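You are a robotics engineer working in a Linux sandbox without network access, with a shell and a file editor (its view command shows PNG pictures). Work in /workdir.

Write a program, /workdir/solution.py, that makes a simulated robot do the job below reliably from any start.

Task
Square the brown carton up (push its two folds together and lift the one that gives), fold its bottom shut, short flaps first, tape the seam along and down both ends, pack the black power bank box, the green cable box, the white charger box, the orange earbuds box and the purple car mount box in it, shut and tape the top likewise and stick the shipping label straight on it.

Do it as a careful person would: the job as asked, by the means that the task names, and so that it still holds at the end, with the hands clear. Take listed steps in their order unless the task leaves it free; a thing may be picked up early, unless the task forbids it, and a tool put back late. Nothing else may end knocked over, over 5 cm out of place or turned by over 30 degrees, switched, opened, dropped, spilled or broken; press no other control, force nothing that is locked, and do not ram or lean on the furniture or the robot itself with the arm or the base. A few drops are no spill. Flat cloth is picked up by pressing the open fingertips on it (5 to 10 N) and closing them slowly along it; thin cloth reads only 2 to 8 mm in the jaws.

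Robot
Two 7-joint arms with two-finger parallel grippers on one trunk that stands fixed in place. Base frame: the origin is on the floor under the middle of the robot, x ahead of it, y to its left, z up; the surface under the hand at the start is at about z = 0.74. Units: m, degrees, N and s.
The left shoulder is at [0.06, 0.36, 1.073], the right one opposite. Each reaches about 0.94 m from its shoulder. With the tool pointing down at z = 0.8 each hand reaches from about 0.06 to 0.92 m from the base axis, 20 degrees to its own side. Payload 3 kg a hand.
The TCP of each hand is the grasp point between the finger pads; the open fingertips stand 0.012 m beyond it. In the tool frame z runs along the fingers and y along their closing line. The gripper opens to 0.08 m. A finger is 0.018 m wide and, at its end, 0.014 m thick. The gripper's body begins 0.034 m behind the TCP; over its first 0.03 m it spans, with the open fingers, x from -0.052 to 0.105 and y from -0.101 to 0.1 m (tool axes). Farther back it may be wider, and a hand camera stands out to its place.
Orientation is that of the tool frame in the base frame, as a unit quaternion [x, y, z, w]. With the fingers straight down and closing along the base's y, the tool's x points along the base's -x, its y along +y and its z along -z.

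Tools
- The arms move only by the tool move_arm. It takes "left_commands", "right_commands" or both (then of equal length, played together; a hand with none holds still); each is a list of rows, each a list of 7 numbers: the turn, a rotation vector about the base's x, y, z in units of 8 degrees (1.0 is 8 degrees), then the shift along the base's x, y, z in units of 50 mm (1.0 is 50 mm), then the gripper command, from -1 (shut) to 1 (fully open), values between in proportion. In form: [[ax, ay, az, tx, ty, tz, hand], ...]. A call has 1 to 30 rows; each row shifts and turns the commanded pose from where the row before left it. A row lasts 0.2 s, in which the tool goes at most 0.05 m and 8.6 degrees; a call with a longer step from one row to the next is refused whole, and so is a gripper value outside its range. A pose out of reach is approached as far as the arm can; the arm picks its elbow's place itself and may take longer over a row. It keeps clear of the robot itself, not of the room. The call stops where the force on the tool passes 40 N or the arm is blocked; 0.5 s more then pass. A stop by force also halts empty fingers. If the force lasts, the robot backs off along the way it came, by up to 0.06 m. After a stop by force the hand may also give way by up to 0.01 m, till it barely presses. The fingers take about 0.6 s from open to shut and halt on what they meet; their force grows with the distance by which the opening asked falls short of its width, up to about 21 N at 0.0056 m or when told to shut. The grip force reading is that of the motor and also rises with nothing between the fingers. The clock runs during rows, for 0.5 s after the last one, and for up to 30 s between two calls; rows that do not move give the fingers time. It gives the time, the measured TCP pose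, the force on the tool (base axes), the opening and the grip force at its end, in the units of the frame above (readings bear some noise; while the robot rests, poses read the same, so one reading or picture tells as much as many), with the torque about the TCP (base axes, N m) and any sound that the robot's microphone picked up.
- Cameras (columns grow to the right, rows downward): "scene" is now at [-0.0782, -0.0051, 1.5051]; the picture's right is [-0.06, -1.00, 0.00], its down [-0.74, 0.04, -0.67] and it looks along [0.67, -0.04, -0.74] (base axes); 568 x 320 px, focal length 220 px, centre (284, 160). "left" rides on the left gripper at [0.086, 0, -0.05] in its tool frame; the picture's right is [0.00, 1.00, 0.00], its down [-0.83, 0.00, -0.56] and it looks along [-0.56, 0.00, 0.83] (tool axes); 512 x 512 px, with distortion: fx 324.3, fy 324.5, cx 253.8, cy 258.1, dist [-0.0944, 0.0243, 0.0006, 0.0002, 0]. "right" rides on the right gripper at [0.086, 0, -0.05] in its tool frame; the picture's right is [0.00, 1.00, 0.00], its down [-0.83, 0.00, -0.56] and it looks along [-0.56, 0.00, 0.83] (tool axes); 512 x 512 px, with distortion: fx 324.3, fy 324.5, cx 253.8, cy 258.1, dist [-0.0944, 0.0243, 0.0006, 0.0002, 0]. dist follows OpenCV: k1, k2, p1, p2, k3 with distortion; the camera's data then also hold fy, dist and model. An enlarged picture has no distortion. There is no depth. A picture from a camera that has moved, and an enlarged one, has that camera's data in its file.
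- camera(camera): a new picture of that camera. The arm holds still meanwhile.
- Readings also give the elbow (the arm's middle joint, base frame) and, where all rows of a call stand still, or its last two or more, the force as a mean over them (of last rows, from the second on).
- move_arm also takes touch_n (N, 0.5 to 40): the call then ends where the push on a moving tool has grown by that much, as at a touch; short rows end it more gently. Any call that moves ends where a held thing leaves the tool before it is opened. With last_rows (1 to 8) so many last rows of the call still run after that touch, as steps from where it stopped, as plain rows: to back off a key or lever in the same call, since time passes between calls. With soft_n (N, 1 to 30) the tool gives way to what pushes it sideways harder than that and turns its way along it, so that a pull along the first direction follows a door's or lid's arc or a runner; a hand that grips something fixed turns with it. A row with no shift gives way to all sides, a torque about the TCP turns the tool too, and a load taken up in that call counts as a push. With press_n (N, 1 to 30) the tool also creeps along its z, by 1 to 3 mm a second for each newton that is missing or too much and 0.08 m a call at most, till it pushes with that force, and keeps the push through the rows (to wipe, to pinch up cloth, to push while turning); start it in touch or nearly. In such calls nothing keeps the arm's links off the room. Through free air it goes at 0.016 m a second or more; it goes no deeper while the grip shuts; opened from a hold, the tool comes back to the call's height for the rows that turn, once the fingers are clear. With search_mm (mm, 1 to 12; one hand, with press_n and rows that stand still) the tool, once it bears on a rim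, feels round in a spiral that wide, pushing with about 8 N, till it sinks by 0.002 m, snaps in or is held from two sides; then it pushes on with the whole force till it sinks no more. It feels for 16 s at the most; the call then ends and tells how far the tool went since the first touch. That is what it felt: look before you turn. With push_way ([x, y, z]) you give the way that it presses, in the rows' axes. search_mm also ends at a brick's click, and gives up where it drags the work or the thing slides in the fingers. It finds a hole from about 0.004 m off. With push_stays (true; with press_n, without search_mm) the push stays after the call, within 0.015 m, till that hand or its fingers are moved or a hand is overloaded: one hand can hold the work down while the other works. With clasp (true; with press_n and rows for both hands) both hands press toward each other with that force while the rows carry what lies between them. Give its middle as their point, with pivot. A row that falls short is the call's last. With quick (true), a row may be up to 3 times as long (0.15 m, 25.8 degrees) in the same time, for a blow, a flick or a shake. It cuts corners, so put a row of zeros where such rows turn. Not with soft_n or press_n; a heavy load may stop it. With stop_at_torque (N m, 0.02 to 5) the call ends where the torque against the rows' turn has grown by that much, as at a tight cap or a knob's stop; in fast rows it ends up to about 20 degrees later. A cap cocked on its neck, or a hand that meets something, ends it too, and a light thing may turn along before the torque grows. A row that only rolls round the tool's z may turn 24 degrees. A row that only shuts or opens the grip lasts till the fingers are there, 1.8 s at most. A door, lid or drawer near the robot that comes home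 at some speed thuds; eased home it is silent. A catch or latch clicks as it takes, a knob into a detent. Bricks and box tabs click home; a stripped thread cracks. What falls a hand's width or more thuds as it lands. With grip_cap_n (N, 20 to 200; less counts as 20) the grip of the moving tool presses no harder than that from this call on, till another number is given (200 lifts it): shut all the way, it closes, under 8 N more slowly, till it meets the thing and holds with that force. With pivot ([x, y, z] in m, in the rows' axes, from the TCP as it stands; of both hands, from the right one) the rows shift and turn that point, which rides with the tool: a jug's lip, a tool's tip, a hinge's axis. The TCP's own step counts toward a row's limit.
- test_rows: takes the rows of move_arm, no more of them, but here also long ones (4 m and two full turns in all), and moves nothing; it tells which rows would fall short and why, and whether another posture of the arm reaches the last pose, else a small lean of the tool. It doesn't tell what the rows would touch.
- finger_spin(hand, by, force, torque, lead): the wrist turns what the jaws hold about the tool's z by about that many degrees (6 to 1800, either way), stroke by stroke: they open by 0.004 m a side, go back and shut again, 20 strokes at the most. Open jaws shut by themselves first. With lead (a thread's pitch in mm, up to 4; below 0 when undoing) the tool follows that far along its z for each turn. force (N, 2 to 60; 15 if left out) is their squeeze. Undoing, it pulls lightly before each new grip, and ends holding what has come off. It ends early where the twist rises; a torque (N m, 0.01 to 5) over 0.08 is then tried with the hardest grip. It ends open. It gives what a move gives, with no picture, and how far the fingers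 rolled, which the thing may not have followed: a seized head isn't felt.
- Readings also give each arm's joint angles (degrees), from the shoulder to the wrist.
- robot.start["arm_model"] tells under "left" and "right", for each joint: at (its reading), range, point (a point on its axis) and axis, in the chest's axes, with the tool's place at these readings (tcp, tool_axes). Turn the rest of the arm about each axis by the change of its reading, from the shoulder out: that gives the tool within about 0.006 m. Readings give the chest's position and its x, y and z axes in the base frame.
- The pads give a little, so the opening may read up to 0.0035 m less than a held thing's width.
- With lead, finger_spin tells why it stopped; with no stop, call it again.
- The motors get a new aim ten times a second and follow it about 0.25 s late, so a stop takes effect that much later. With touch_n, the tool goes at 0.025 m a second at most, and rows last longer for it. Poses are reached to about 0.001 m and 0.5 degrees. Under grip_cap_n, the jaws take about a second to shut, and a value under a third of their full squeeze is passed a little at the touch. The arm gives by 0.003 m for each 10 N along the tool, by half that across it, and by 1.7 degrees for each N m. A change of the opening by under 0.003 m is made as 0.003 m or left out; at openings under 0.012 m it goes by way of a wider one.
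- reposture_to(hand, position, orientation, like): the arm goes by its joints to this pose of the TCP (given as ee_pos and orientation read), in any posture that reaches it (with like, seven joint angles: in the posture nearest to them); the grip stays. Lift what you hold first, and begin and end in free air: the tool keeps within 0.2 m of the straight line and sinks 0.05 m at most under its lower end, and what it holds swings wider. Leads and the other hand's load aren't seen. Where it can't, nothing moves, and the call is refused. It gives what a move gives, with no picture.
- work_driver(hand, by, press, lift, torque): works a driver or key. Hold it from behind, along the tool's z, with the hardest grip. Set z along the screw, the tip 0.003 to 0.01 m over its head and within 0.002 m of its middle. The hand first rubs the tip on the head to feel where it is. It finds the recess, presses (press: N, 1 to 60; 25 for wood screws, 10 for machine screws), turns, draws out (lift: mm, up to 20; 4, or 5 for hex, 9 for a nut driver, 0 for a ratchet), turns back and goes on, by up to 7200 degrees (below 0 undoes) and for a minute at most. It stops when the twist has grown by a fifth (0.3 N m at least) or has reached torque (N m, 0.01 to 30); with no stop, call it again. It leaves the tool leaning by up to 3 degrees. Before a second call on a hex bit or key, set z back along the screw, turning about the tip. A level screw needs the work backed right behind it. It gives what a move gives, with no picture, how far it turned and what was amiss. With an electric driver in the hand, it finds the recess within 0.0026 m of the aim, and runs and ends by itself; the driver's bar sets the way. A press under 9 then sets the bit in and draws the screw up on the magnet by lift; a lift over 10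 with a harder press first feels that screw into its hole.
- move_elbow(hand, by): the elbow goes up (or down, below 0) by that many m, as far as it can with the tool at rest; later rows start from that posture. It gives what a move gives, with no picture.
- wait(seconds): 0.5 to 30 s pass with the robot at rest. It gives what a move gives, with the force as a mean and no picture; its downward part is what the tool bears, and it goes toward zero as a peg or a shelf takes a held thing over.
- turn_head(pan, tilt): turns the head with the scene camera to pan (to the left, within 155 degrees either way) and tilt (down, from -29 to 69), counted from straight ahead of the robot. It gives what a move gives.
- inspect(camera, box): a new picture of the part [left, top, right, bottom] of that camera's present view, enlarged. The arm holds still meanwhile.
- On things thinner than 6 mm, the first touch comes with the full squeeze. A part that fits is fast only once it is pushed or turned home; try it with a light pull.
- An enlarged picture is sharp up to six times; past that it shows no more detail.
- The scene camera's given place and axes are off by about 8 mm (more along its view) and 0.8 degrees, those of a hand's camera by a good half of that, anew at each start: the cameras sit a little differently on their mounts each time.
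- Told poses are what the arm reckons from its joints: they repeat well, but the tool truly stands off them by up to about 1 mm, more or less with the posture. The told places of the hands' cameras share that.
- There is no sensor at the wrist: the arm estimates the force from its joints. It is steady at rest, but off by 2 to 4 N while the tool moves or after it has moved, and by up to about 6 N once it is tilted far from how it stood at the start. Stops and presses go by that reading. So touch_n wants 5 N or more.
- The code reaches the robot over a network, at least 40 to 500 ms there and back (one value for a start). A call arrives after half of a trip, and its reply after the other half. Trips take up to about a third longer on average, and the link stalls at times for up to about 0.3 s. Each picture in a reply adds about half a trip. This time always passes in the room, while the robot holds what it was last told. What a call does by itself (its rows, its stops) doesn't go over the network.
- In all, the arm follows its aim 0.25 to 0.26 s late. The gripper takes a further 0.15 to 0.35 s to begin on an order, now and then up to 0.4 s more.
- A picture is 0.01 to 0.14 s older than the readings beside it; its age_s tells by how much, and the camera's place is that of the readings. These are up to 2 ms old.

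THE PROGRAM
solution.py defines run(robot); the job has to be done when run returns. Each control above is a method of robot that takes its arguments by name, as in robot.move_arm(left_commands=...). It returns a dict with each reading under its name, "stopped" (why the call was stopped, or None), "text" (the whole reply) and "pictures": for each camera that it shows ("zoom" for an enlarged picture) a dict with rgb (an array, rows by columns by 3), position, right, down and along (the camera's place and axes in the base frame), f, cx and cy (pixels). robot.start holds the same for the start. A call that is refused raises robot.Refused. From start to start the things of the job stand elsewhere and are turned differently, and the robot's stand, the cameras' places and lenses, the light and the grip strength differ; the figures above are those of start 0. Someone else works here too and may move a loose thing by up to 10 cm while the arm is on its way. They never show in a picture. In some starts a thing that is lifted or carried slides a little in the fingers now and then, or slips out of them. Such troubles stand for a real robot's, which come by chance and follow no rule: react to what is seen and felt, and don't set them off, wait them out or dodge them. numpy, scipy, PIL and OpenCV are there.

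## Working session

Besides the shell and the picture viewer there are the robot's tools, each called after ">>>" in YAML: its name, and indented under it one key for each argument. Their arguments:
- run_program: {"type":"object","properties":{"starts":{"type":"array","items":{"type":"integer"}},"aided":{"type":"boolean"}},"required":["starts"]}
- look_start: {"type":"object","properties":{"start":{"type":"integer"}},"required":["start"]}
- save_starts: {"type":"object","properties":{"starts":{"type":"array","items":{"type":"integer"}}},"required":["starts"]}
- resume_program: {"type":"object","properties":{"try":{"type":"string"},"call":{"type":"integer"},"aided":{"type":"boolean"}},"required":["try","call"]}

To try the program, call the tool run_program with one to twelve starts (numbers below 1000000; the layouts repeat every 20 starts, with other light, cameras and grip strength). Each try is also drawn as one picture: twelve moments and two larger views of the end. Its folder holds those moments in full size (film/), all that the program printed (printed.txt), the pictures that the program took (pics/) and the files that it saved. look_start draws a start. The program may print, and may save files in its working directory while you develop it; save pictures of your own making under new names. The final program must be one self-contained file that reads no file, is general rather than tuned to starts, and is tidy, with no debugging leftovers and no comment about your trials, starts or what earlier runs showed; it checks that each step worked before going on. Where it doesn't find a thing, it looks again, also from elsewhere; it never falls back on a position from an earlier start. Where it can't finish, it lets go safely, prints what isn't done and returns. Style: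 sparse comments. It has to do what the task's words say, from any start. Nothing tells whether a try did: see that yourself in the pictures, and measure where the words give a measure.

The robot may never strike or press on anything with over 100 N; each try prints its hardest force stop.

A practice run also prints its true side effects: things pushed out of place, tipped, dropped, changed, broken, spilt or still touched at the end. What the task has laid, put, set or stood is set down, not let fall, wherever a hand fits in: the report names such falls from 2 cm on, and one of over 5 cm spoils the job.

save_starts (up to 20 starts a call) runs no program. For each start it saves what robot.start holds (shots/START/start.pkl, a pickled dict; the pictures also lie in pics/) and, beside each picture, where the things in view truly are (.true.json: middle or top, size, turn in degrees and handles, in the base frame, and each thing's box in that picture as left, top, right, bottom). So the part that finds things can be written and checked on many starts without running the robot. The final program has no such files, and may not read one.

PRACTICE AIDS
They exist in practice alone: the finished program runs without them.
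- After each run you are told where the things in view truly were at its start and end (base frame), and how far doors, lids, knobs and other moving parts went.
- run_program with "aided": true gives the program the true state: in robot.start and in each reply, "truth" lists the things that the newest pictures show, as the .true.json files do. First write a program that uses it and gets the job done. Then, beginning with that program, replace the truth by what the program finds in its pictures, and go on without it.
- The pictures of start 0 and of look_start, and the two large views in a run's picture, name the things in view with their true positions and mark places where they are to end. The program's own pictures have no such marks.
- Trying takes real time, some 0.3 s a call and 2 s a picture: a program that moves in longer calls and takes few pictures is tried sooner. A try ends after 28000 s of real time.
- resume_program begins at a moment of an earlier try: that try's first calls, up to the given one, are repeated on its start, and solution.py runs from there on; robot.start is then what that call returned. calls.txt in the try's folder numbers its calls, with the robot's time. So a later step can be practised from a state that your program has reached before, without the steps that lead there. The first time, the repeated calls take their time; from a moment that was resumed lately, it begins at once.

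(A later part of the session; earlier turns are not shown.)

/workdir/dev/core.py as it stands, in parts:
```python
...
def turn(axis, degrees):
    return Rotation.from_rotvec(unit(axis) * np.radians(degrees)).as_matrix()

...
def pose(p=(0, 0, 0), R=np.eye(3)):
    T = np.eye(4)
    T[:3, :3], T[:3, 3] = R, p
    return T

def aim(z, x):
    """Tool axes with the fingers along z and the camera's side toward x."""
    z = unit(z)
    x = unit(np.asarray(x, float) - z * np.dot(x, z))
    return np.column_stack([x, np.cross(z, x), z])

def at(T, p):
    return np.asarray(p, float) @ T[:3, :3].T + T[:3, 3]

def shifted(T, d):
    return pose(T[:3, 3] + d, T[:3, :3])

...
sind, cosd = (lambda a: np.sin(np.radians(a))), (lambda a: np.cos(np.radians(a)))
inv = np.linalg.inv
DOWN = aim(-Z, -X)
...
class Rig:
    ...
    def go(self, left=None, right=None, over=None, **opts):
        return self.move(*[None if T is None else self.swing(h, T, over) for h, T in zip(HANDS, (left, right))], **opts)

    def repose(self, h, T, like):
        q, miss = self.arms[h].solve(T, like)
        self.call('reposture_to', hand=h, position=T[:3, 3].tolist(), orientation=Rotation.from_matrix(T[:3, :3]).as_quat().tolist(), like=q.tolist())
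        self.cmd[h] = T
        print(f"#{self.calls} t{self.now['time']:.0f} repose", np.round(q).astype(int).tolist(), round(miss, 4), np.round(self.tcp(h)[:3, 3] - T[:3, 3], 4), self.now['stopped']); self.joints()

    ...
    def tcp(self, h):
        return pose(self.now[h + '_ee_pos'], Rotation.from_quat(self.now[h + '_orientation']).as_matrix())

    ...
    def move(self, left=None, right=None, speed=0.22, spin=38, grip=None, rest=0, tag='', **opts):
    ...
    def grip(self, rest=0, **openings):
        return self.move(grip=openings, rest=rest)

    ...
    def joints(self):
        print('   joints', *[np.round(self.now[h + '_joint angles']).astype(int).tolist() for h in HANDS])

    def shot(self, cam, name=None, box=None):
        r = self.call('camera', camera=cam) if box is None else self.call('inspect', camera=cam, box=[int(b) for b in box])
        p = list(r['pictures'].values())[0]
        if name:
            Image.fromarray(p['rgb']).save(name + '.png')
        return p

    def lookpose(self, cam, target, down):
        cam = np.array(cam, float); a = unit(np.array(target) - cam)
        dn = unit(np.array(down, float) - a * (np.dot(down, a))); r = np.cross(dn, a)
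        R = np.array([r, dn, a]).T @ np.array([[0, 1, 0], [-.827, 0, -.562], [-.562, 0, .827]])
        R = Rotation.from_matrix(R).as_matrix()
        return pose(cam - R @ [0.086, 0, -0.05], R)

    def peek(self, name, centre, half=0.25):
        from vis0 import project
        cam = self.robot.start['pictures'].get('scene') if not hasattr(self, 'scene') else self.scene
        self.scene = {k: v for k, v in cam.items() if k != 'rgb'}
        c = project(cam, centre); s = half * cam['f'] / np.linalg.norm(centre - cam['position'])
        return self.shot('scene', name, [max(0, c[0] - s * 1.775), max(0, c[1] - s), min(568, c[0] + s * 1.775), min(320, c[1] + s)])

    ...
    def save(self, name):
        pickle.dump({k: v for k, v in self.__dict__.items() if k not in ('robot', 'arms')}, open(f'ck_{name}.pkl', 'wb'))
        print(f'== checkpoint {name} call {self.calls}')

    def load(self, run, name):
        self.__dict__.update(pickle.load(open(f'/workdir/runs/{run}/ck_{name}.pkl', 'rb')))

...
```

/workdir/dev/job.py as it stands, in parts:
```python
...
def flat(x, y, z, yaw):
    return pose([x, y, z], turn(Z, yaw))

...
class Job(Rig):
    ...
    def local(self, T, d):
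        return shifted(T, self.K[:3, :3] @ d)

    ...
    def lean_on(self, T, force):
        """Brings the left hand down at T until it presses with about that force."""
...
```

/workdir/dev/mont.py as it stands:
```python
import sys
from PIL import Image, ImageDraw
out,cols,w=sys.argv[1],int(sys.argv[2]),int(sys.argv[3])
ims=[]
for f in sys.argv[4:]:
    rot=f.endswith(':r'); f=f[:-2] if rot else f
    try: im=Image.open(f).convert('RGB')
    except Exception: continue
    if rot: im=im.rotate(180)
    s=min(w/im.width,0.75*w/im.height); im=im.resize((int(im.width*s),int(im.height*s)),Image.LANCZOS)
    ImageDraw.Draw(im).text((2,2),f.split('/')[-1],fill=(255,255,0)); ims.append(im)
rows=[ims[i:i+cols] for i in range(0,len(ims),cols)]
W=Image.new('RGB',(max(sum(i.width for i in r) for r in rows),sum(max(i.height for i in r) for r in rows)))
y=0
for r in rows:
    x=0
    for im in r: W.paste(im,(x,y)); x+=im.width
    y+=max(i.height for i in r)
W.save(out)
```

>>> resume_program:
  try: "078_start17"
  call: 321
  aided: true

```text
start 17: the program crashed; ended at 671 s after 5 calls; force stops 0; side effects: order carton back top is still touched; picture: runs/083_start17/film.png
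truly, at the start (base frame, m): brown carton middle [0.401, 0.025, 0.742], turned -65.0 degrees; black power bank box middle [0.397, 0.256, 0.762], turned -94.0 degrees; brown carton inside top [0.361, 0.006, 0.818], turned -65.0 degrees; green cable box middle [0.485, 0.363, 0.76], turned -94.0 degrees; white charger box middle [0.515, 0.252, 0.765], turned -92.0 degrees; orange earbuds box middle [0.6, 0.359, 0.763], turned -92.0 degrees; purple car mount box middle [0.612, 0.249, 0.765], turned -90.0 degrees; shipping label middle [0.479, -0.507, 0.815], turned -83.0 degrees; leaflet middle [0.79, -0.035, 0.873], turned -90.0 degrees; picking mat middle [0.498, 0.307, 0.744], turned -92.0 degrees; brown carton back top flap middle [0.545, -0.073, 0.751], turned to 0.0 degrees (shut 90.0, open 0.0); brown carton left top flap middle [0.463, 0.093, 0.748], turned to 0.0 degrees (shut 90.0, open 0.0); brown carton back wall middle [0.465, -0.111, 0.751], turned to 178.0 degrees (shut 90.0, open 0.0); red tape gun middle [0.499, -0.308, 0.769], turned 12.0 degrees; brown carton front top flap middle [0.481, 0.063, 0.742], turned to 0.0 degrees (shut 90.0, open 0.0); brown carton left wall middle [0.386, 0.057, 0.748], turned to 2.0 degrees (shut 90.0, open 0.0)
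truly, at the end (base frame, m): brown carton middle [0.547, 0.147, 0.793], turned 1.0 degrees; shipping label middle [0.479, -0.507, 0.815], turned -83.0 degrees; label feeder middle [0.505, -0.504, 0.777], turned -83.0 degrees; red tape gun middle [0.501, -0.265, 0.769], turned 12.0 degrees; brown carton back wall middle [0.555, -0.006, 0.792], turned to 92.6 degrees (shut 90.0, open 0.0); brown carton back top flap middle [0.555, 0.032, 0.843], turned to 89.9 degrees (shut 90.0, open 0.0); brown carton left top flap middle [0.477, 0.071, 0.839], turned to 89.7 degrees (shut 90.0, open 0.0); brown carton left wall middle [0.439, 0.069, 0.792], turned to 87.4 degrees (shut 90.0, open 0.0); brown carton back bottom flap middle [0.555, 0.032, 0.742], turned to 90.0 degrees (shut 90.0, open 0.0); brown carton front top flap middle [0.547, 0.109, 0.843], turned to 89.8 degrees (shut 90.0, open 0.0); brown carton right top flap middle [0.625, 0.07, 0.839], turned to 89.7 degrees (shut 90.0, open 0.0); purple t-shirt middle [0.818, -0.618, 0.784], its own corners (two of the hem, then the upper outer ends) [[0.912, -0.61, 0.743], [0.808, -0.637, 0.742], [0.899, -0.489, 0.752], [0.887, -0.677, 0.741]], the middle of its top edge [0.708, -0.586, 0.744], 12% lying open; brown carton front bottom flap middle [0.547, 0.109, 0.742], turned to 90.0 degrees (shut 90.0, open 0.0); brown carton right wall middle [0.663, 0.072, 0.792], turned to 87.4 degrees (shut 90.0, open 0.0); leaflet middle [0.79, -0.035, 0.873], turned -90.0 degrees
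truly, parts that move: brown carton back top flap turns from 90 (shut) to 0 (open) degrees: 0 at the start, 0 to 89.9 on the way, 89.9 at the end; brown carton left top flap turns from 90 (shut) to 0 (open) degrees: 0 at the start, 0 to 89.7 on the way, 89.7 at the end; brown carton back wall turns from 90 (shut) to 0 (open) degrees: 178 at the start, 92.6 to 178 on the way, 92.6 at the end; brown carton front top flap turns from 90 (shut) to 0 (open) degrees: 0 at the start, 0 to 89.8 on the way, 89.8 at the end; brown carton left wall turns from 90 (shut) to 0 (open) degrees: 2 at the start, 2 to 87.4 on the way, 87.4 at the end; brown carton right top flap turns from 90 (shut) to 0 (open) degrees: 89.7 at the start, 89.7 to 89.7 on the way, 89.7 at the end; brown carton front bottom flap turns from 90 (shut) to 0 (open) degrees: 90 at the start, 90 to 90 on the way, 90 at the end; brown carton right wall turns from 90 (shut) to 0 (open) degrees: 87.4 at the start, 87.4 to 87.4 on the way, 87.4 at the end
   joints [-86, 18, 95, 138, 11, 40, -90] [12, -3, -2, 155, 0, 25, -2]
#322 t658  | r [0.473, -0.487, 0.993] e[1, 0, 0] 0d F[-0.5, 0.3, 1.0] g40.1/0 
#323 t660 repose [-39, 20, -7, 117, 32, 92, -67] 0.0 [-0.0001  0.0001 -0.0007] None
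   joints [-86, 18, 95, 138, 11, 40, -90] [-38, 20, -7, 117, 32, 92, -67]
#324 t662  | r [0.44, -0.592, 0.821] e[0, 0, 1] 0d F[-0.9, 0.7, 3.3] g40.1/0 
   joints [-86, 18, 95, 138, 11, 40, -90] [-38, 33, -6, 116, 34, 82, -73]
#326 t670  | l [0.41, -0.224, 0.91] e[0, -1, 48] 1d F[3.2, -3.0, 3.4] g69.9/0 {'stopped': 'stopped in row 4 (left hand): the arm was blocked (forearm on something outside); the comm'}
   joints [-14, 82, 68, 114, 111, 44, -22] [-38, 33, -6, 115, 34, 82, -73]
Traceback (most recent call last):
  File "solution.py", line 17, in run
    b.go(b.lookpose([0.40,-0.15,0.93],[0.45,-0.5,0.82],-Z),over=1.02)
    ~~~~^^^^^^^^^^^^^^^^^^^^^^^^^^^^^^^^^^^^^^^^^^^^^^^^^^^^^^^^^^^^^
  File "/workdir/dev/core.py", line 115, in go
    return self.move(*[None if T is None else self.swing(h, T, over) for h, T in zip(HANDS, (left, right))], **opts)
           ~~~~~~~~~^^^^^^^^^^^^^^^^^^^^^^^^^^^^^^^^^^^^^^^^^^^^^^^^^^^^^^^^^^^^^^^^^^^^^^^^^^^^^^^^^^^^^^^^^^^^^^^^
  File "/workdir/dev/core.py", line 182, in move
    raise Stuck(r['stopped'])
core.Stuck: stopped in row 4 (left hand): the arm was blocked (forearm on something outside); the commanded pose is now the measured one
```

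```bash
cd /workdir; rm -f tmp/m.png; python dev/mont.py tmp/m.png 3 420 runs/083_start17/[a-f].png
```

```text
Traceback (most recent call last):
  File "/workdir/dev/mont.py", line 13, in <module>
    W=Image.new('RGB',(max(sum(i.width for i in r) for r in rows),sum(max(i.height for i in r) for r in rows)))
                       ~~~^^^^^^^^^^^^^^^^^^^^^^^^^^^^^^^^^^^^^^^
ValueError: max() iterable argument is empty
```

View /workdir/tmp/m.png

```text
The path /workdir/tmp/m.png does not exist. Please provide a valid path.
```

```bash
cd /workdir; python - <<'E'
s=open('solution.py').read()
s=s.replace("b.go(b.lookpose([0.40,-0.15,0.93],[0.45,-0.5,0.82],-Z),over=1.02)","b.go(pose([0.42,-0.24,1.0],turn(X,-25)@aim(-Z,Y)),over=1.02)")
open('solution.py','w').write(s)
E
```

```text
(no output)
```

>>> resume_program:
  try: "078_start17"
  call: 321
  aided: true

```text
start 17: the program ran to its end; ended at 680 s after 20 calls; force stops 0; side effects: order label is still touched; picture: runs/084_start17/film.png
truly, at the start (base frame, m): brown carton middle [0.401, 0.025, 0.742], turned -65.0 degrees; black power bank box middle [0.397, 0.256, 0.762], turned -94.0 degrees; brown carton inside top [0.361, 0.006, 0.818], turned -65.0 degrees; green cable box middle [0.485, 0.363, 0.76], turned -94.0 degrees; white charger box middle [0.515, 0.252, 0.765], turned -92.0 degrees; orange earbuds box middle [0.6, 0.359, 0.763], turned -92.0 degrees; purple car mount box middle [0.612, 0.249, 0.765], turned -90.0 degrees; shipping label middle [0.479, -0.507, 0.815], turned -83.0 degrees; leaflet middle [0.79, -0.035, 0.873], turned -90.0 degrees; picking mat middle [0.498, 0.307, 0.744], turned -92.0 degrees; brown carton back top flap middle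 [0.545, -0.073, 0.751], turned to 0.0 degrees (shut 90.0, open 0.0); brown carton left top flap middle [0.463, 0.093, 0.748], turned to 0.0 degrees (shut 90.0, open 0.0); brown carton back wall middle [0.465, -0.111, 0.751], turned to 178.0 degrees (shut 90.0, open 0.0); red tape gun middle [0.499, -0.308, 0.769], turned 12.0 degrees; brown carton front top flap middle [0.481, 0.063, 0.742], turned to 0.0 degrees (shut 90.0, open 0.0); brown carton left wall middle [0.386, 0.057, 0.748], turned to 2.0 degrees (shut 90.0, open 0.0)
truly, at the end (base frame, m): shipping label middle [0.479, -0.517, 0.938], turned -84.0 degrees; label feeder middle [0.505, -0.504, 0.777], turned -83.0 degrees; red tape gun middle [0.501, -0.265, 0.769], turned 12.0 degrees; brown carton back wall middle [0.554, -0.005, 0.792], turned to 92.6 degrees (shut 90.0, open 0.0); brown carton back top flap middle [0.554, 0.033, 0.843], turned to 89.9 degrees (shut 90.0, open 0.0); brown carton left top flap middle [0.477, 0.073, 0.839], turned to 89.7 degrees (shut 90.0, open 0.0); brown carton left wall middle [0.439, 0.071, 0.792], turned to 87.4 degrees (shut 90.0, open 0.0); brown carton back bottom flap middle [0.554, 0.033, 0.742], turned to 90.0 degrees (shut 90.0, open 0.0); brown carton front top flap middle [0.547, 0.11, 0.843], turned to 89.8 degrees (shut 90.0, open 0.0); purple t-shirt middle [0.818, -0.618, 0.784], its own corners (two of the hem, then the upper outer ends) [[0.912, -0.61, 0.743], [0.808, -0.637, 0.742], [0.899, -0.489, 0.752], [0.887, -0.677, 0.741]], the middle of its top edge [0.708, -0.586, 0.744], 12% lying open
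truly, parts that move: brown carton back top flap turns from 90 (shut) to 0 (open) degrees: 0 at the start, 0 to 89.9 on the way, 89.9 at the end; brown carton left top flap turns from 90 (shut) to 0 (open) degrees: 0 at the start, 0 to 89.7 on the way, 89.7 at the end; brown carton back wall turns from 90 (shut) to 0 (open) degrees: 178 at the start, 92.6 to 178 on the way, 92.6 at the end; brown carton front top flap turns from 90 (shut) to 0 (open) degrees: 0 at the start, 0 to 89.8 on the way, 89.8 at the end; brown carton left wall turns from 90 (shut) to 0 (open) degrees: 2 at the start, 2 to 87.4 on the way, 87.4 at the end; brown carton right top flap turns from 90 (shut) to 0 (open) degrees: 89.7 at the start, 89.7 to 89.7 on the way, 89.7 at the end; brown carton front bottom flap turns from 90 (shut) to 0 (open) degrees: 90 at the start, 90 to 90 on the way, 90 at the end; brown carton right wall turns from 90 (shut) to 0 (open) degrees: 87.4 at the start, 87.4 to 87.4 on the way, 87.4 at the end
   joints [-86, 18, 95, 138, 11, 40, -90] [12, -3, -2, 155, 0, 25, -2]
#322 t658  | r [0.472, -0.488, 0.993] e[-1, -1, 1] 0d F[0.5, 0.8, 0.6] g40.1/0 
#323 t660 repose [-39, 20, -7, 117, 32, 92, -67] 0.0 [-0.     -0.0002  0.0001] None
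   joints [-86, 18, 95, 138, 11, 40, -90] [-39, 20, -7, 117, 32, 93, -67]
#324 t661  | r [0.44, -0.593, 0.82] e[0, 0, 0] 0d F[1.2, -0.4, 4.0] g40.1/0 
   joints [-86, 18, 95, 138, 11, 40, -90] [-39, 33, -6, 115, 34, 82, -73]
#325 t664  | l [0.42, -0.24, 0.999] e[-1, 0, -1] 0d F[2.0, -0.4, 0.7] g69.9/0 
#326 t666  | r [0.433, -0.544, 0.82] e[0, 0, 0] 0d F[-1.5, -0.2, 3.9] g40.1/0 
  label {'centre': [0.479, -0.507, 0.815], 'size': [0.076, 0.114, 0.0], 'yaw': -83.0, 'tilt': 0, 'foot_top_z': [0.814, 0.816], 'call': 328}
#329 t669  | r [0.433, -0.543, 0.826] e[0, 1, 6] 1d F[-5.4, 4.0, 19.8] g0.8/21 
  label {'centre': [0.479, -0.505, 0.822], 'size': [0.076, 0.114, 0.0], 'yaw': -83.0, 'tilt': 0, 'foot_top_z': [0.814, 0.829], 'call': 331}
== checkpoint pinched call 331
#332 t672  | r [0.433, -0.544, 0.845] e[0, 0, 0] 0d F[-2.4, -1.0, 1.0] g0.4/21 
  label {'centre': [0.48, -0.509, 0.832], 'size': [0.076, 0.114, 0.0], 'yaw': -84.0, 'tilt': 23, 'foot_top_z': [0.815, 0.849], 'call': 334}
#335 t675  | r [0.433, -0.544, 0.885] e[0, 0, 0] 0d F[-1.7, 0.3, 1.2] g0.4/21 
  label {'centre': [0.479, -0.517, 0.858], 'size': [0.076, 0.114, 0.0], 'yaw': -84.0, 'tilt': 42, 'foot_top_z': [0.826, 0.89], 'call': 337}
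#338 t679  | r [0.433, -0.544, 0.965] e[0, 0, 0] 0d F[2.0, 0.3, 1.3] g0.4/21 
  label {'centre': [0.479, -0.517, 0.938], 'size': [0.076, 0.114, 0.0], 'yaw': -84.0, 'tilt': 43, 'foot_top_z': [0.906, 0.97], 'call': 340}
== checkpoint lifted call 341
```

```bash
cd /workdir; rm -f tmp/m.png; python dev/mont.py tmp/m.png 3 420 runs/084_start17/[a-f].png
```

```text
(no output)
```

View /workdir/tmp/m.png

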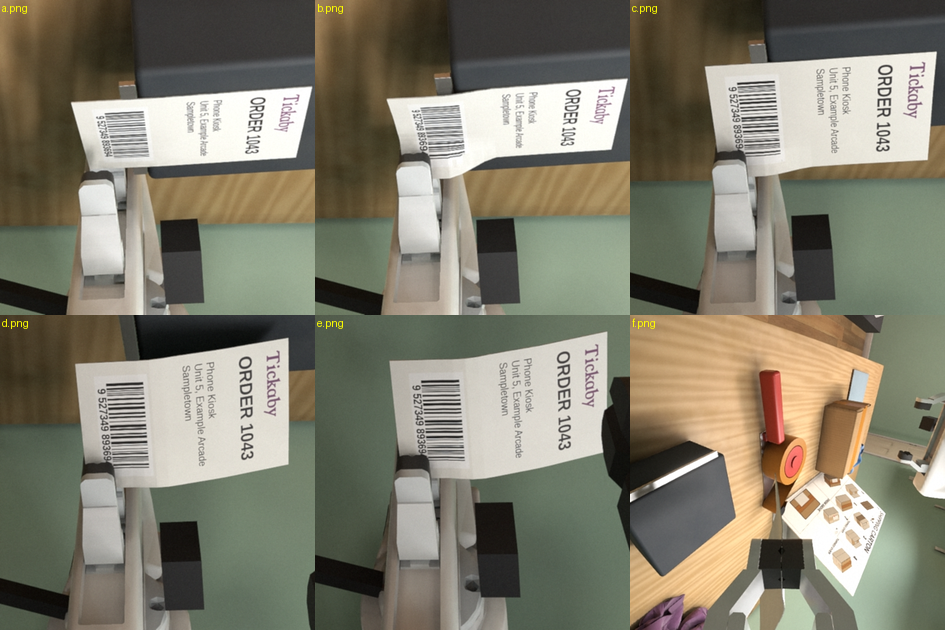

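```bash
cd /workdir; cat >> dev/job.py <<'E'

    def pinch(self, frame, y, z, pitch, x=-0.05):
        return frame @ pose([x, y, z], aim([0, cosd(pitch), -sind(pitch)], -X))

    def lab(self, name):
        self.peek(name, self.tcp('right')[:3, 3] + [0.05, 0.03, 0], 0.09)
        t = self.truth['shipping label']; print('  label', np.round(at(inv(self.K), t['centre']), 3), t['yaw'], t['tilt'], t['foot_top_z'], t['call'] == self.calls)

    def take_label(self):
        t = self.truth['shipping label']
        L = flat(*t['centre'], t['yaw'] + 90)
        self.move(None, shifted(self.cmd['right'], [0, -0.2, 0.1]), grip=dict(right=0.04))
        self.repose('right', self.pinch(L, -0.08, 0.12, 35), [-40, 20, 0, 120, 35, 90, -70])
        self.move(None, self.pinch(L, -0.08, 0.001, 35))
        self.move(None, self.pinch(L, -0.031, 0.001, 35), speed=0.05, rest=1); self.lab('a')
        self.move(None, [self.pinch(L, -0.031, 0.012, 28), self.pinch(L, -0.029, 0.022, 20)], speed=0.03, rest=1, grip=dict(right=0.016)); self.lab('b')
        self.grip(right=0, rest=4); self.lab('c')
        self.move(None, self.pinch(L, -0.029, 0.06, 20), speed=0.04, rest=1); self.lab('d')
        self.move(None, self.pinch(L, -0.029, 0.14, 5), speed=0.1, rest=1); self.lab('e')

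    def stick_label(self):
        S = self.K @ pose([0, -0.03, 0.0025])
        def thumb(x, z, tilt=0): return S @ pose([x, 0, z + 0.009 * sind(tilt)], turn(Y, -tilt) @ DOWN) @ pose(-0.012 * Z)
        self.move(None, [self.pinch(S, -0.06, 0.11, 5), self.pinch(S, -0.029, 0.06, 4)]); self.joints()
        self.go(thumb(0.04, 0.08), over=0.98, grip=dict(left=0.04)); self.shot('left', 'f')
        self.move(None, self.pinch(S, -0.029, 0.019, 2), speed=0.03, rest=1); self.lab('g'); self.shot('left', 'h')
        self.save('laid')
        self.move(thumb(0.04, 0.01), speed=0.1)
        self.lean_on(thumb(0.04, 0), 8); self.lab('i')
        self.grip(right=0.012, rest=2)
        self.move(None, self.pinch(S, -0.029, 0.024, 2), speed=0.02)
        self.move(None, self.pinch(S, -0.06, 0.024, 2), speed=0.03, rest=1); self.lab('j')
        self.move(None, self.pinch(S, -0.17, 0.1, 10))
        self.move(thumb(0.04, 0.02), speed=0.1); self.shot('left', 'k')
        for gap in (0.04, 0.012):
            self.move([thumb(0.052, 0.015, 22)], grip=dict(left=gap))
            self.lean_on(thumb(0.052, 0, 22), 8)
            self.move(self.local(self.cmd['left'], -0.106 * X), speed=0.04, rest=1)
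            self.move(thumb(-0.054, 0.015, 22))
        self.move(thumb(-0.05, 0.12), grip=dict(left=0.08)); self.shot('left', 'l'); self.lab('m')
E
cat > solution.py <<'E'
import sys; sys.path.insert(0,'/workdir/dev')
from job import *
def run(robot):
    b=Job(robot); b.load('078_start17','taped2'); b.strict=True; b.verbose=True
    b.take_label(); b.save('label'); b.stick_label()
E
```

```text
(no output)
```

>>> resume_program:
  try: "078_start17"
  call: 321
  aided: true

```text
start 17: the program ran to its end; ended at 728 s after 48 calls; force stops 0; side effects: none; picture: runs/085_start17/film.png
truly, at the start (base frame, m): brown carton middle [0.401, 0.025, 0.742], turned -65.0 degrees; black power bank box middle [0.397, 0.256, 0.762], turned -94.0 degrees; brown carton inside top [0.361, 0.006, 0.818], turned -65.0 degrees; green cable box middle [0.485, 0.363, 0.76], turned -94.0 degrees; white charger box middle [0.515, 0.252, 0.765], turned -92.0 degrees; orange earbuds box middle [0.6, 0.359, 0.763], turned -92.0 degrees; purple car mount box middle [0.612, 0.249, 0.765], turned -90.0 degrees; shipping label middle [0.479, -0.507, 0.815], turned -83.0 degrees; leaflet middle [0.79, -0.035, 0.873], turned -90.0 degrees; picking mat middle [0.498, 0.307, 0.744], turned -92.0 degrees; brown carton back top flap middle [0.545, -0.073, 0.751], turned to 0.0 degrees (shut 90.0, open 0.0); brown carton left top flap middle [0.463, 0.093, 0.748], turned to 0.0 degrees (shut 90.0, open 0.0); brown carton back wall middle [0.465, -0.111, 0.751], turned to 178.0 degrees (shut 90.0, open 0.0); red tape gun middle [0.499, -0.308, 0.769], turned 12.0 degrees; brown carton front top flap middle [0.481, 0.063, 0.742], turned to 0.0 degrees (shut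 90.0, open 0.0); brown carton left wall middle [0.386, 0.057, 0.748], turned to 2.0 degrees (shut 90.0, open 0.0)
truly, at the end (base frame, m): brown carton middle [0.378, 0.159, 0.792], turned -8.0 degrees; shipping label middle [0.362, 0.059, 0.845], turned -91.0 degrees; brown carton right top flap middle [0.443, 0.07, 0.839], turned to 89.7 degrees (shut 90.0, open 0.0); brown carton back top flap middle [0.368, 0.044, 0.843], turned to 89.8 degrees (shut 90.0, open 0.0); brown carton right wall middle [0.481, 0.066, 0.792], turned to 87.4 degrees (shut 90.0, open 0.0); brown carton front top flap middle [0.373, 0.121, 0.843], turned to 89.7 degrees (shut 90.0, open 0.0); red tape gun middle [0.501, -0.265, 0.769], turned 12.0 degrees; brown carton back wall middle [0.363, 0.006, 0.792], turned to 92.6 degrees (shut 90.0, open 0.0); brown carton left top flap middle [0.298, 0.094, 0.839], turned to 89.7 degrees (shut 90.0, open 0.0); brown carton left wall middle [0.26, 0.098, 0.792], turned to 87.4 degrees (shut 90.0, open 0.0); leaflet middle [0.79, -0.035, 0.873], turned -90.0 degrees; picking mat middle [0.498, 0.307, 0.744], turned -92.0 degrees; label feeder middle [0.505, -0.504, 0.777], turned -83.0 degrees
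truly, parts that move: brown carton back top flap turns from 90 (shut) to 0 (open) degrees: 0 at the start, 0 to 89.9 on the way, 89.8 at the end; brown carton left top flap turns from 90 (shut) to 0 (open) degrees: 0 at the start, 0 to 89.7 on the way, 89.7 at the end; brown carton back wall turns from 90 (shut) to 0 (open) degrees: 178 at the start, 92.6 to 178 on the way, 92.6 at the end; brown carton front top flap turns from 90 (shut) to 0 (open) degrees: 0 at the start, 0 to 89.8 on the way, 89.7 at the end; brown carton left wall turns from 90 (shut) to 0 (open) degrees: 2 at the start, 2 to 87.4 on the way, 87.4 at the end; brown carton right top flap turns from 90 (shut) to 0 (open) degrees: 89.7 at the start, 89.7 to 89.7 on the way, 89.7 at the end; brown carton front bottom flap turns from 90 (shut) to 0 (open) degrees: 90 at the start, 90 to 90 on the way, 90 at the end; brown carton right wall turns from 90 (shut) to 0 (open) degrees: 87.4 at the start, 87.4 to 87.4 on the way, 87.4 at the end
abel call 334
#335 t677  | r [0.496, 0.014, 0.906] e[0, 1, 0] 0d F[-1.0, -1.7, 4.9] g0.4/22 
   joints [-86, 18, 95, 138, 11, 40, -89] [-4, 29, 28, 130, 103, 67, -71]
#336 t682  | l [0.586, 0.042, 0.937] e[-1, 0, 0] 0d F[-0.3, -0.2, 1.0] g40.1/0 
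#338 t684  | r [0.496, 0.014, 0.866] e[0, 1, 2] 0d F[-0.5, -0.7, 15.1] g0.4/21 
  label [ 0.003 -0.024  0.014] -82.0 13 [0.845, 0.869] True
== checkpoint laid call 340
#341 t687  | l [0.585, 0.042, 0.867] e[-1, 0, -1] 0d F[-0.8, 0.2, 0.6] g40.1/0 
#342 t688  | l [0.585, 0.042, 0.86] e[-1, 1, 0] 0d F[0.6, -0.4, 1.3] g40.1/0 
#343 t690  | l [0.585, 0.042, 0.858] e[-1, 0, 0] 1d F[0.4, -0.4, 2.4] g40.1/0 
#344 t692  | l [0.585, 0.042, 0.858] e[-1, 0, 1] 1d F[0.1, 0.1, 5.6] g39.9/0 
  label [ 0.001 -0.023  0.013] -83.0 29 [0.845, 0.867] True
#346 t694  | r [0.496, 0.014, 0.87] e[0, 1, 6] 1d F[-1.2, -1.3, 15.5] g9.3/0 
#347 t695  | r [0.496, 0.014, 0.871] e[0, 1, 2] 0d F[-0.2, -0.1, 10.3] g10.6/0 
#348 t697  | r [0.496, -0.018, 0.869] e[0, 0, 0] 0d F[-0.5, 2.9, 2.8] g12.3/0 
  label [-0.001 -0.024  0.003] -83.0 1 [0.845, 0.847] True
#350 t699  | r [0.496, -0.128, 0.944] e[0, 0, -1] 0d F[0.4, -0.3, 2.2] g12.3/0 
#351 t700  | l [0.585, 0.043, 0.877] e[-1, 1, -1] 0d F[0.1, -0.2, -0.4] g40.1/0 
#353 t702  | l [0.593, 0.042, 0.874] e[-1, 0, 0] 0d F[-0.2, -0.7, 0.8] g40.1/0 
#354 t704  | l [0.593, 0.042, 0.862] e[-1, 0, -1] 0d F[0.2, -0.5, 0.6] g40.1/0 
#355 t705  | l [0.593, 0.042, 0.86] e[-1, 1, 0] 0d F[0.3, -0.6, 0.4] g40.1/0 
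#356 t707  | l [0.593, 0.042, 0.86] e[-1, 0, 2] 0d F[-0.7, 0.0, 6.0] g40.1/1 
#357 t710  | l [0.488, 0.042, 0.86] e[1, 0, 2] 0d F[3.0, 0.6, 6.8] g40.1/0 
#358 t711  | l [0.486, 0.042, 0.874] e[-1, 0, -1] 0d F[0.1, 0.7, -0.2] g40.1/0 
#359 t713  | l [0.593, 0.043, 0.874] e[-1, 1, -1] 0d F[-0.2, -0.5, 0.4] g12.0/0 
#360 t715  | l [0.593, 0.043, 0.862] e[-1, 1, -1] 0d F[-0.2, -0.3, 0.1] g12.0/0 
#361 t716  | l [0.593, 0.043, 0.86] e[-1, 1, -1] 0d F[-0.3, 1.1, 0.9] g12.0/0 
#362 t718  | l [0.593, 0.043, 0.857] e[-1, 1, -1] 0d F[0.8, -0.4, 0.3] g12.0/0 
#363 t719  | l [0.593, 0.043, 0.855] e[-1, 1, -1] 0d F[-0.2, -1.0, 0.5] g12.0/0 
#364 t721  | l [0.593, 0.043, 0.852] e[-1, 1, 0] 0d F[-0.5, -0.5, 1.1] g12.0/0 
#365 t724  | l [0.486, 0.042, 0.853] e[-1, 1, 0] 0d F[1.9, 0.0, 0.4] g12.0/0 
#366 t725  | l [0.486, 0.043, 0.874] e[-1, 1, -1] 0d F[-0.3, 0.4, 0.1] g12.0/0 
#367 t727  | l [0.495, 0.042, 0.976] e[-1, 0, -1] 0d F[-1.1, -0.2, -0.1] g79.8/0 
  label [-0.184 -0.013  0.002] -91.0 0 [0.845, 0.846] True
```

```bash
cd /workdir; rm -f tmp/m.png; python dev/mont.py tmp/m.png 4 360 runs/085_start17/[a-m].png
```

```text
(no output)
```

View /workdir/tmp/m.png

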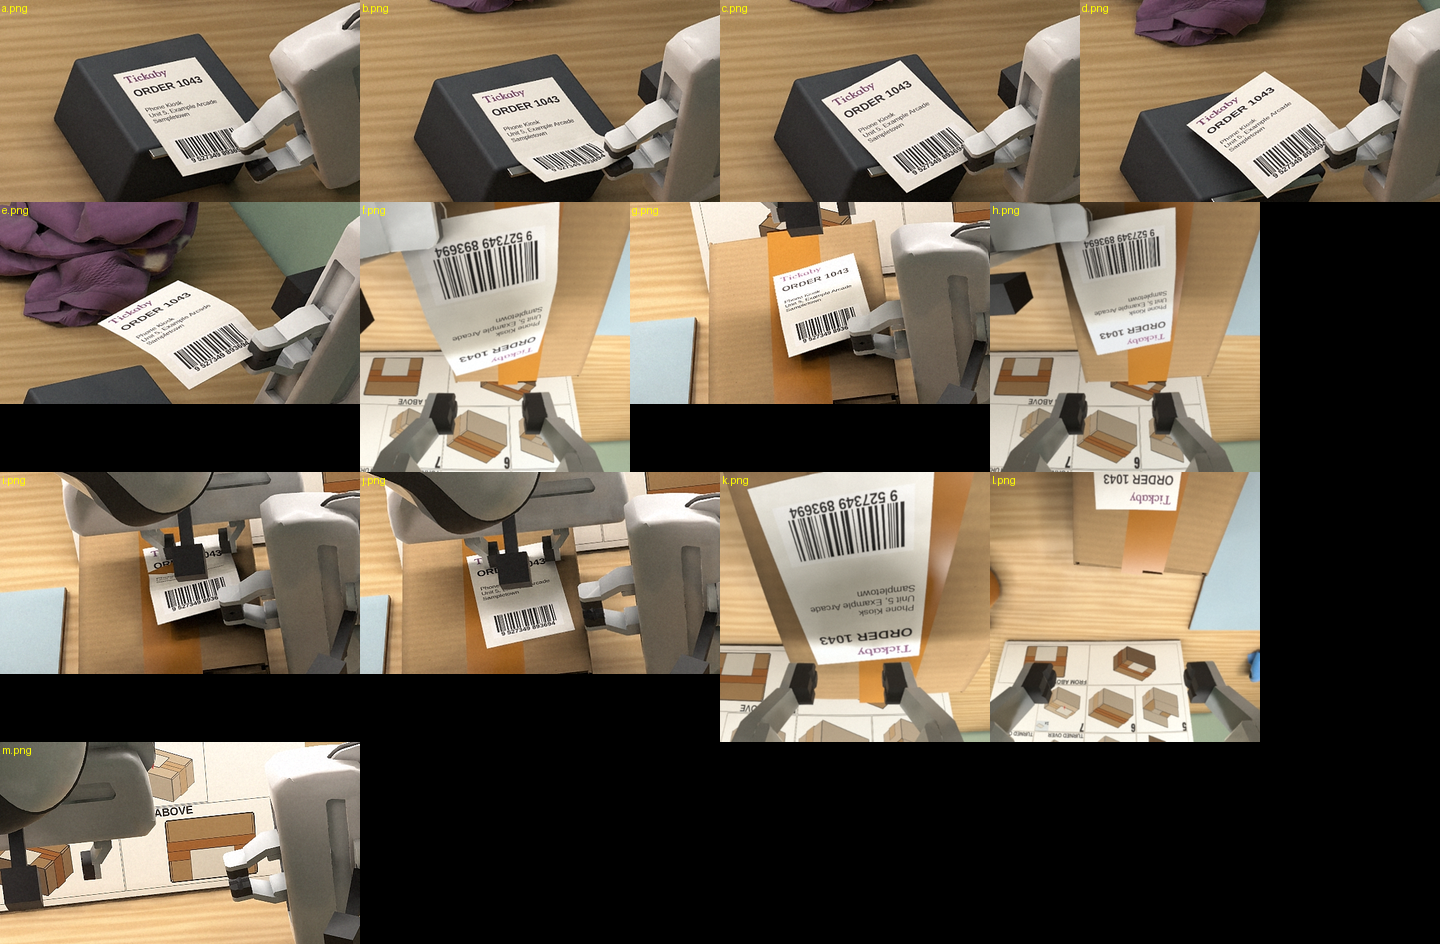

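```bash
cd /workdir; head -16 runs/085_start17/printed.txt | cut -c1-200
```

```text
#322 t658  | r [0.473, -0.487, 0.993] e[1, 0, 0] 0d F[-0.5, 0.3, 1.0] g40.1/0 
#323 t660 repose [-39, 20, -7, 117, 32, 92, -67] 0.0 [ 0.0003  0.0001 -0.0007] None
   joints [-86, 18, 95, 138, 11, 40, -90] [-38, 20, -7, 117, 32, 92, -67]
#324 t662  | r [0.439, -0.593, 0.817] e[0, -1, 1] 0d F[-0.8, 0.8, 3.3] g40.1/0 
#325 t664  | r [0.432, -0.545, 0.816] e[-1, -1, 0] 0d F[0.8, 1.1, 3.7] g40.1/0 
  label [-0.067 -0.579 -0.028] -83.0 0 [0.814, 0.816] True
#327 t666  | r [0.433, -0.542, 0.837] e[0, 0, 0] 0d F[-1.2, 1.2, 3.1] g16.0/0 
  label [-0.066 -0.578 -0.018] -83.0 0 [0.815, 0.836] True
#329 t669  | r [0.433, -0.542, 0.837] e[0, 0, 0] 0d F[-1.0, -0.1, 3.7] g0.4/21 
  label [-0.065 -0.573 -0.015] -75.0 15 [0.815, 0.84] True
#331 t671  | r [0.433, -0.542, 0.876] e[0, 0, 1] 0d F[-0.8, -1.1, 1.2] g0.4/21 
  label [-0.066 -0.581  0.008] -75.0 33 [0.822, 0.88] True
#333 t673  | r [0.432, -0.542, 0.955] e[-1, 0, 0] 0d F[1.0, 0.9, 1.4] g0.4/21 
  label [-0.067 -0.577  0.095] -75.0 23 [0.915, 0.96] True
== checkpoint label call 334
#335 t677  | r [0.496, 0.014, 0.906] e[0, 1, 0] 0d F[-1.0, -1.7, 4.9] g0.4/22 
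```

```bash
cd /workdir
rm -f tmp/m.png; python dev/mont.py tmp/m.png 5 300 $(for s in 0 1 2 3 4 5 6 7 8 9 10 11 12 13 14 15 16 17 18 19; do echo shots/$s/pics/000_left.png; done); python -c "
import cv2; print(cv2.__version__, hasattr(cv2,'SIFT_create'))"; cat shots/3/pics/000_left.json; cat dev/vis0.py
```

```text
4.12.0 True
{"position": [0.4408, 0.23, 1.0449], "right": [0.0003, 1.0, -0.0012], "down": [0.8276, 0.0004, 0.5614], "along": [0.5614, -0.0011, -0.8276], "f": 324.3, "cx": 253.8, "cy": 258.1, "fy": 324.5, "dist": [-0.0944, 0.0243, 0.0006, 0.0002, 0], "model": "radial", "age_s": 0.052}import numpy as np, cv2
from PIL import Image, ImageDraw
def project(p,X):
    X=np.asarray(X,float); d=X-p['position']
    z=d@p['along']; x=d@p['right']/z; y=d@p['down']/z
    if p.get('dist') is not None:
        k1,k2,p1,p2,k3=p['dist']; r2=x*x+y*y; s=1+k1*r2+k2*r2**2+k3*r2**3
        x,y=x*s+2*p1*x*y+p2*(r2+2*x*x), y*s+p1*(r2+2*y*y)+2*p2*x*y
    return np.stack([p['cx']+p['f']*x,p['cy']+p.get('fy',p['f'])*y],-1)
def ortho(p,o,eu,ev,ur,vr,res,grid=0.01):
    u=np.arange(ur[0],ur[1],res); v=np.arange(vr[1],vr[0],-res)
    U,V=np.meshgrid(u,v); X=np.array(o)+U[...,None]*np.array(eu)+V[...,None]*np.array(ev)
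    q=(project(p,X)-0.5).astype(np.float32)
    im=cv2.remap(p['rgb'],q[...,0],q[...,1],cv2.INTER_CUBIC)
    im=Image.fromarray(im); d=ImageDraw.Draw(im,'RGBA')
    if grid:
        for k in range(int(np.ceil(ur[0]/grid)),int(ur[1]/grid)+1):
            x=(k*grid-ur[0])/res; d.line([x,0,x,im.height],fill=(0,255,255,130 if k%5==0 else 50)); 
            if k%2==0: d.text((x+1,0),str(int(round(k*grid*1000))),fill=(255,255,0))
        for k in range(int(np.ceil(vr[0]/grid)),int(vr[1]/grid)+1):
            y=(vr[1]-k*grid)/res; d.line([0,y,im.width,y],fill=(0,255,255,130 if k%5==0 else 50)); 
            if k%2==0: d.text((0,y),str(int(round(k*grid*1000))),fill=(255,255,0))
    return im
```

View /workdir/tmp/m.png

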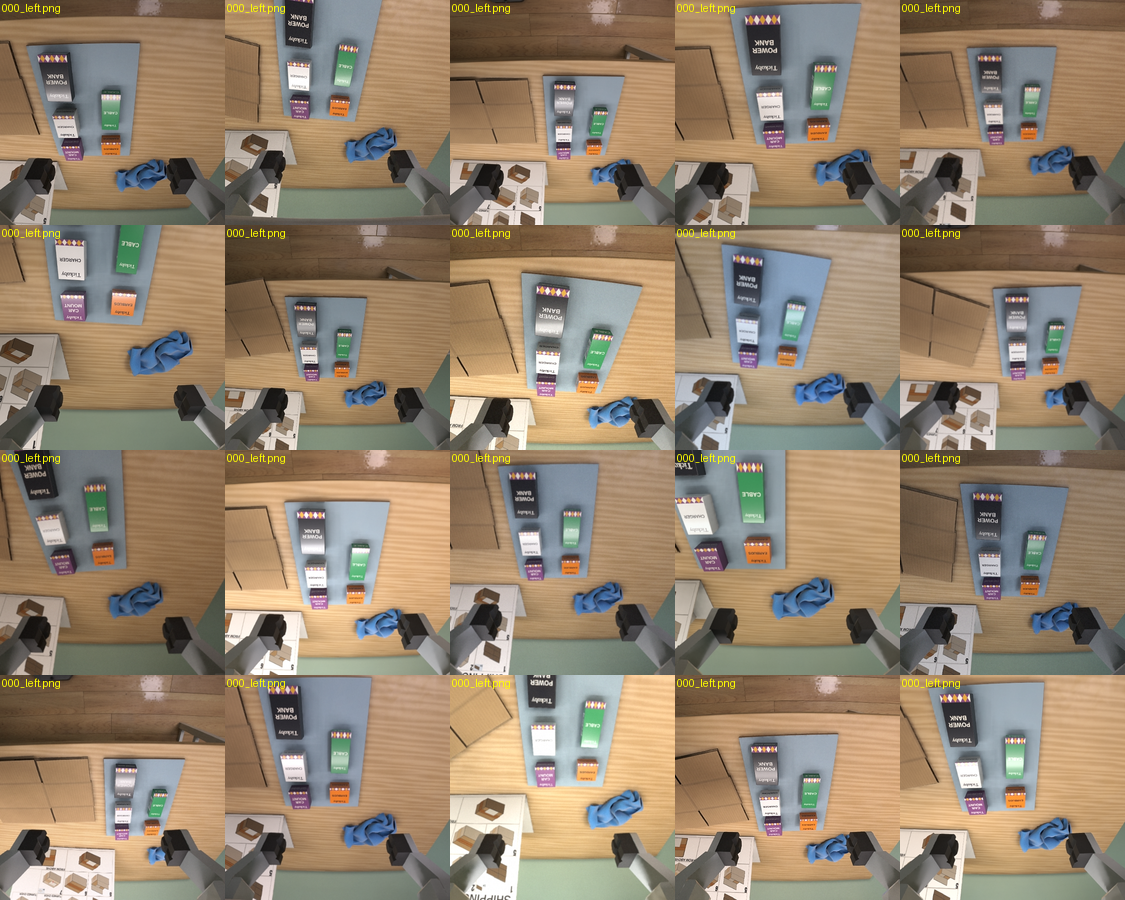

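```bash
cd /workdir; python - <<'E'
import pickle
for s in range(20):
    d=pickle.load(open(f'shots/{s}/start.pkl','rb'))
    print(s,d['left_ee_pos'],d['right_ee_pos'],d['head pan, tilt'], d['pictures']['scene']['f'], d['pictures']['left']['f'], d['pictures']['scene'].get('dist'))
E
cat > solution.py <<'E'
import sys; sys.path.insert(0,'/workdir/dev')
from job import *
def run(robot):
    b=Job(robot); b.verbose=False; pics=[]
    def rec(cam,box=None):
        p=dict(b.shot(cam,None,box)); p['cam']=cam; p['box']=box
        p['tcp']=b.tcp(cam) if cam!='scene' else np.eye(4); p['truth']=b.now.get('truth'); pics.append(p)
    def view(s,x,y,z,yaw,pitch): return pose([x,s*y,z],turn(Z,-s*yaw)@turn(Y,pitch)@DOWN)
    b.move(view(1,0.36,0.45,1.15,0,0),view(-1,0.36,0.45,1.15,0,0)); rec('left'); rec('right')
    rec('scene')
    for box in ([130,60,310,161],[270,60,450,161],[200,20,380,121],[200,110,380,211]): rec('scene',box)
    for v in [(0.36,0.2,1.15,0,0),(0.45,0.3,1.05,0,28),(0.5,0.3,1.05,90,25),(0.55,0.33,1.05,170,15),(0.5,0.3,1.05,45,-15)]:
        b.go(view(1,*v),view(-1,*v)); rec('left'); rec('right')
    b.joints()
    pickle.dump((pics,b.truth),open('survey.pkl','wb'))
E
```

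```text
0 [0.4728, 0.3622, 0.9997] [0.5218, -0.0975, 1.0853] [-3.4, 47.9] 220.4 324.3 None
1 [0.5055, 0.3437, 1.0566] [0.4934, -0.1522, 1.0551] [-7.6, 53.2] 194.3 324.3 None
2 [0.4265, 0.3403, 1.0793] [0.5403, 0.0074, 1.0594] [0.5, 46.6] 234.5 324.3 None
3 [0.5276, 0.2296, 0.9951] [0.5948, -0.2189, 1.014] [-5.5, 47.8] 193.0 324.3 None
4 [0.5505, 0.4053, 1.0778] [0.6512, -0.0206, 1.0378] [-1.5, 45.3] 200.5 324.3 None
5 [0.6174, 0.3296, 1.0302] [0.6458, -0.15, 0.9978] [-10.0, 51.4] 251.7 324.3 None
6 [0.491, 0.4435, 1.082] [0.4852, 0.0029, 0.9895] [-1.2, 45.1] 197.7 324.3 None
7 [0.5018, 0.2886, 0.979] [0.6352, -0.1772, 1.0096] [-4.6, 47.6] 201.8 324.3 None
8 [0.4907, 0.3494, 1.0283] [0.6288, -0.2189, 0.9869] [-1.0, 48.3] 193.6 324.3 None
9 [0.4164, 0.3792, 1.0589] [0.4849, 0.0192, 1.0232] [8.7, 48.4] 209.6 324.3 None
10 [0.5158, 0.3861, 1.0406] [0.6034, -0.1937, 0.9808] [-16.7, 42.7] 197.5 324.3 None
11 [0.4998, 0.3578, 1.0217] [0.4827, -0.0418, 1.0113] [-3.2, 48.2] 248.0 324.3 None
12 [0.4704, 0.3811, 1.0729] [0.5839, -0.0206, 0.994] [-5.7, 50.4] 252.1 324.3 None
13 [0.5139, 0.4258, 0.9891] [0.5999, -0.1862, 1.0415] [-6.3, 52.8] 205.9 324.3 None
14 [0.4701, 0.4478, 1.0282] [0.6227, 0.0473, 0.9905] [6.0, 47.0] 252.1 324.3 None
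15 [0.403, 0.3569, 1.0648] [0.6458, -0.0493, 1.0628] [7.1, 44.0] 223.3 324.3 None
16 [0.4451, 0.3525, 1.0281] [0.4826, -0.0497, 0.9771] [-12.0, 55.7] 195.2 324.3 None
17 [0.5107, 0.2904, 1.0582] [0.6818, -0.1056, 1.0604] [-10.7, 54.5] 261.5 324.3 None
18 [0.5341, 0.3061, 1.0246] [0.5094, -0.1764, 1.0262] [-8.0, 46.2] 219.6 324.3 None
19 [0.4722, 0.353, 1.0241] [0.5948, -0.194, 1.016] [-6.9, 52.3] 253.0 324.3 None
```

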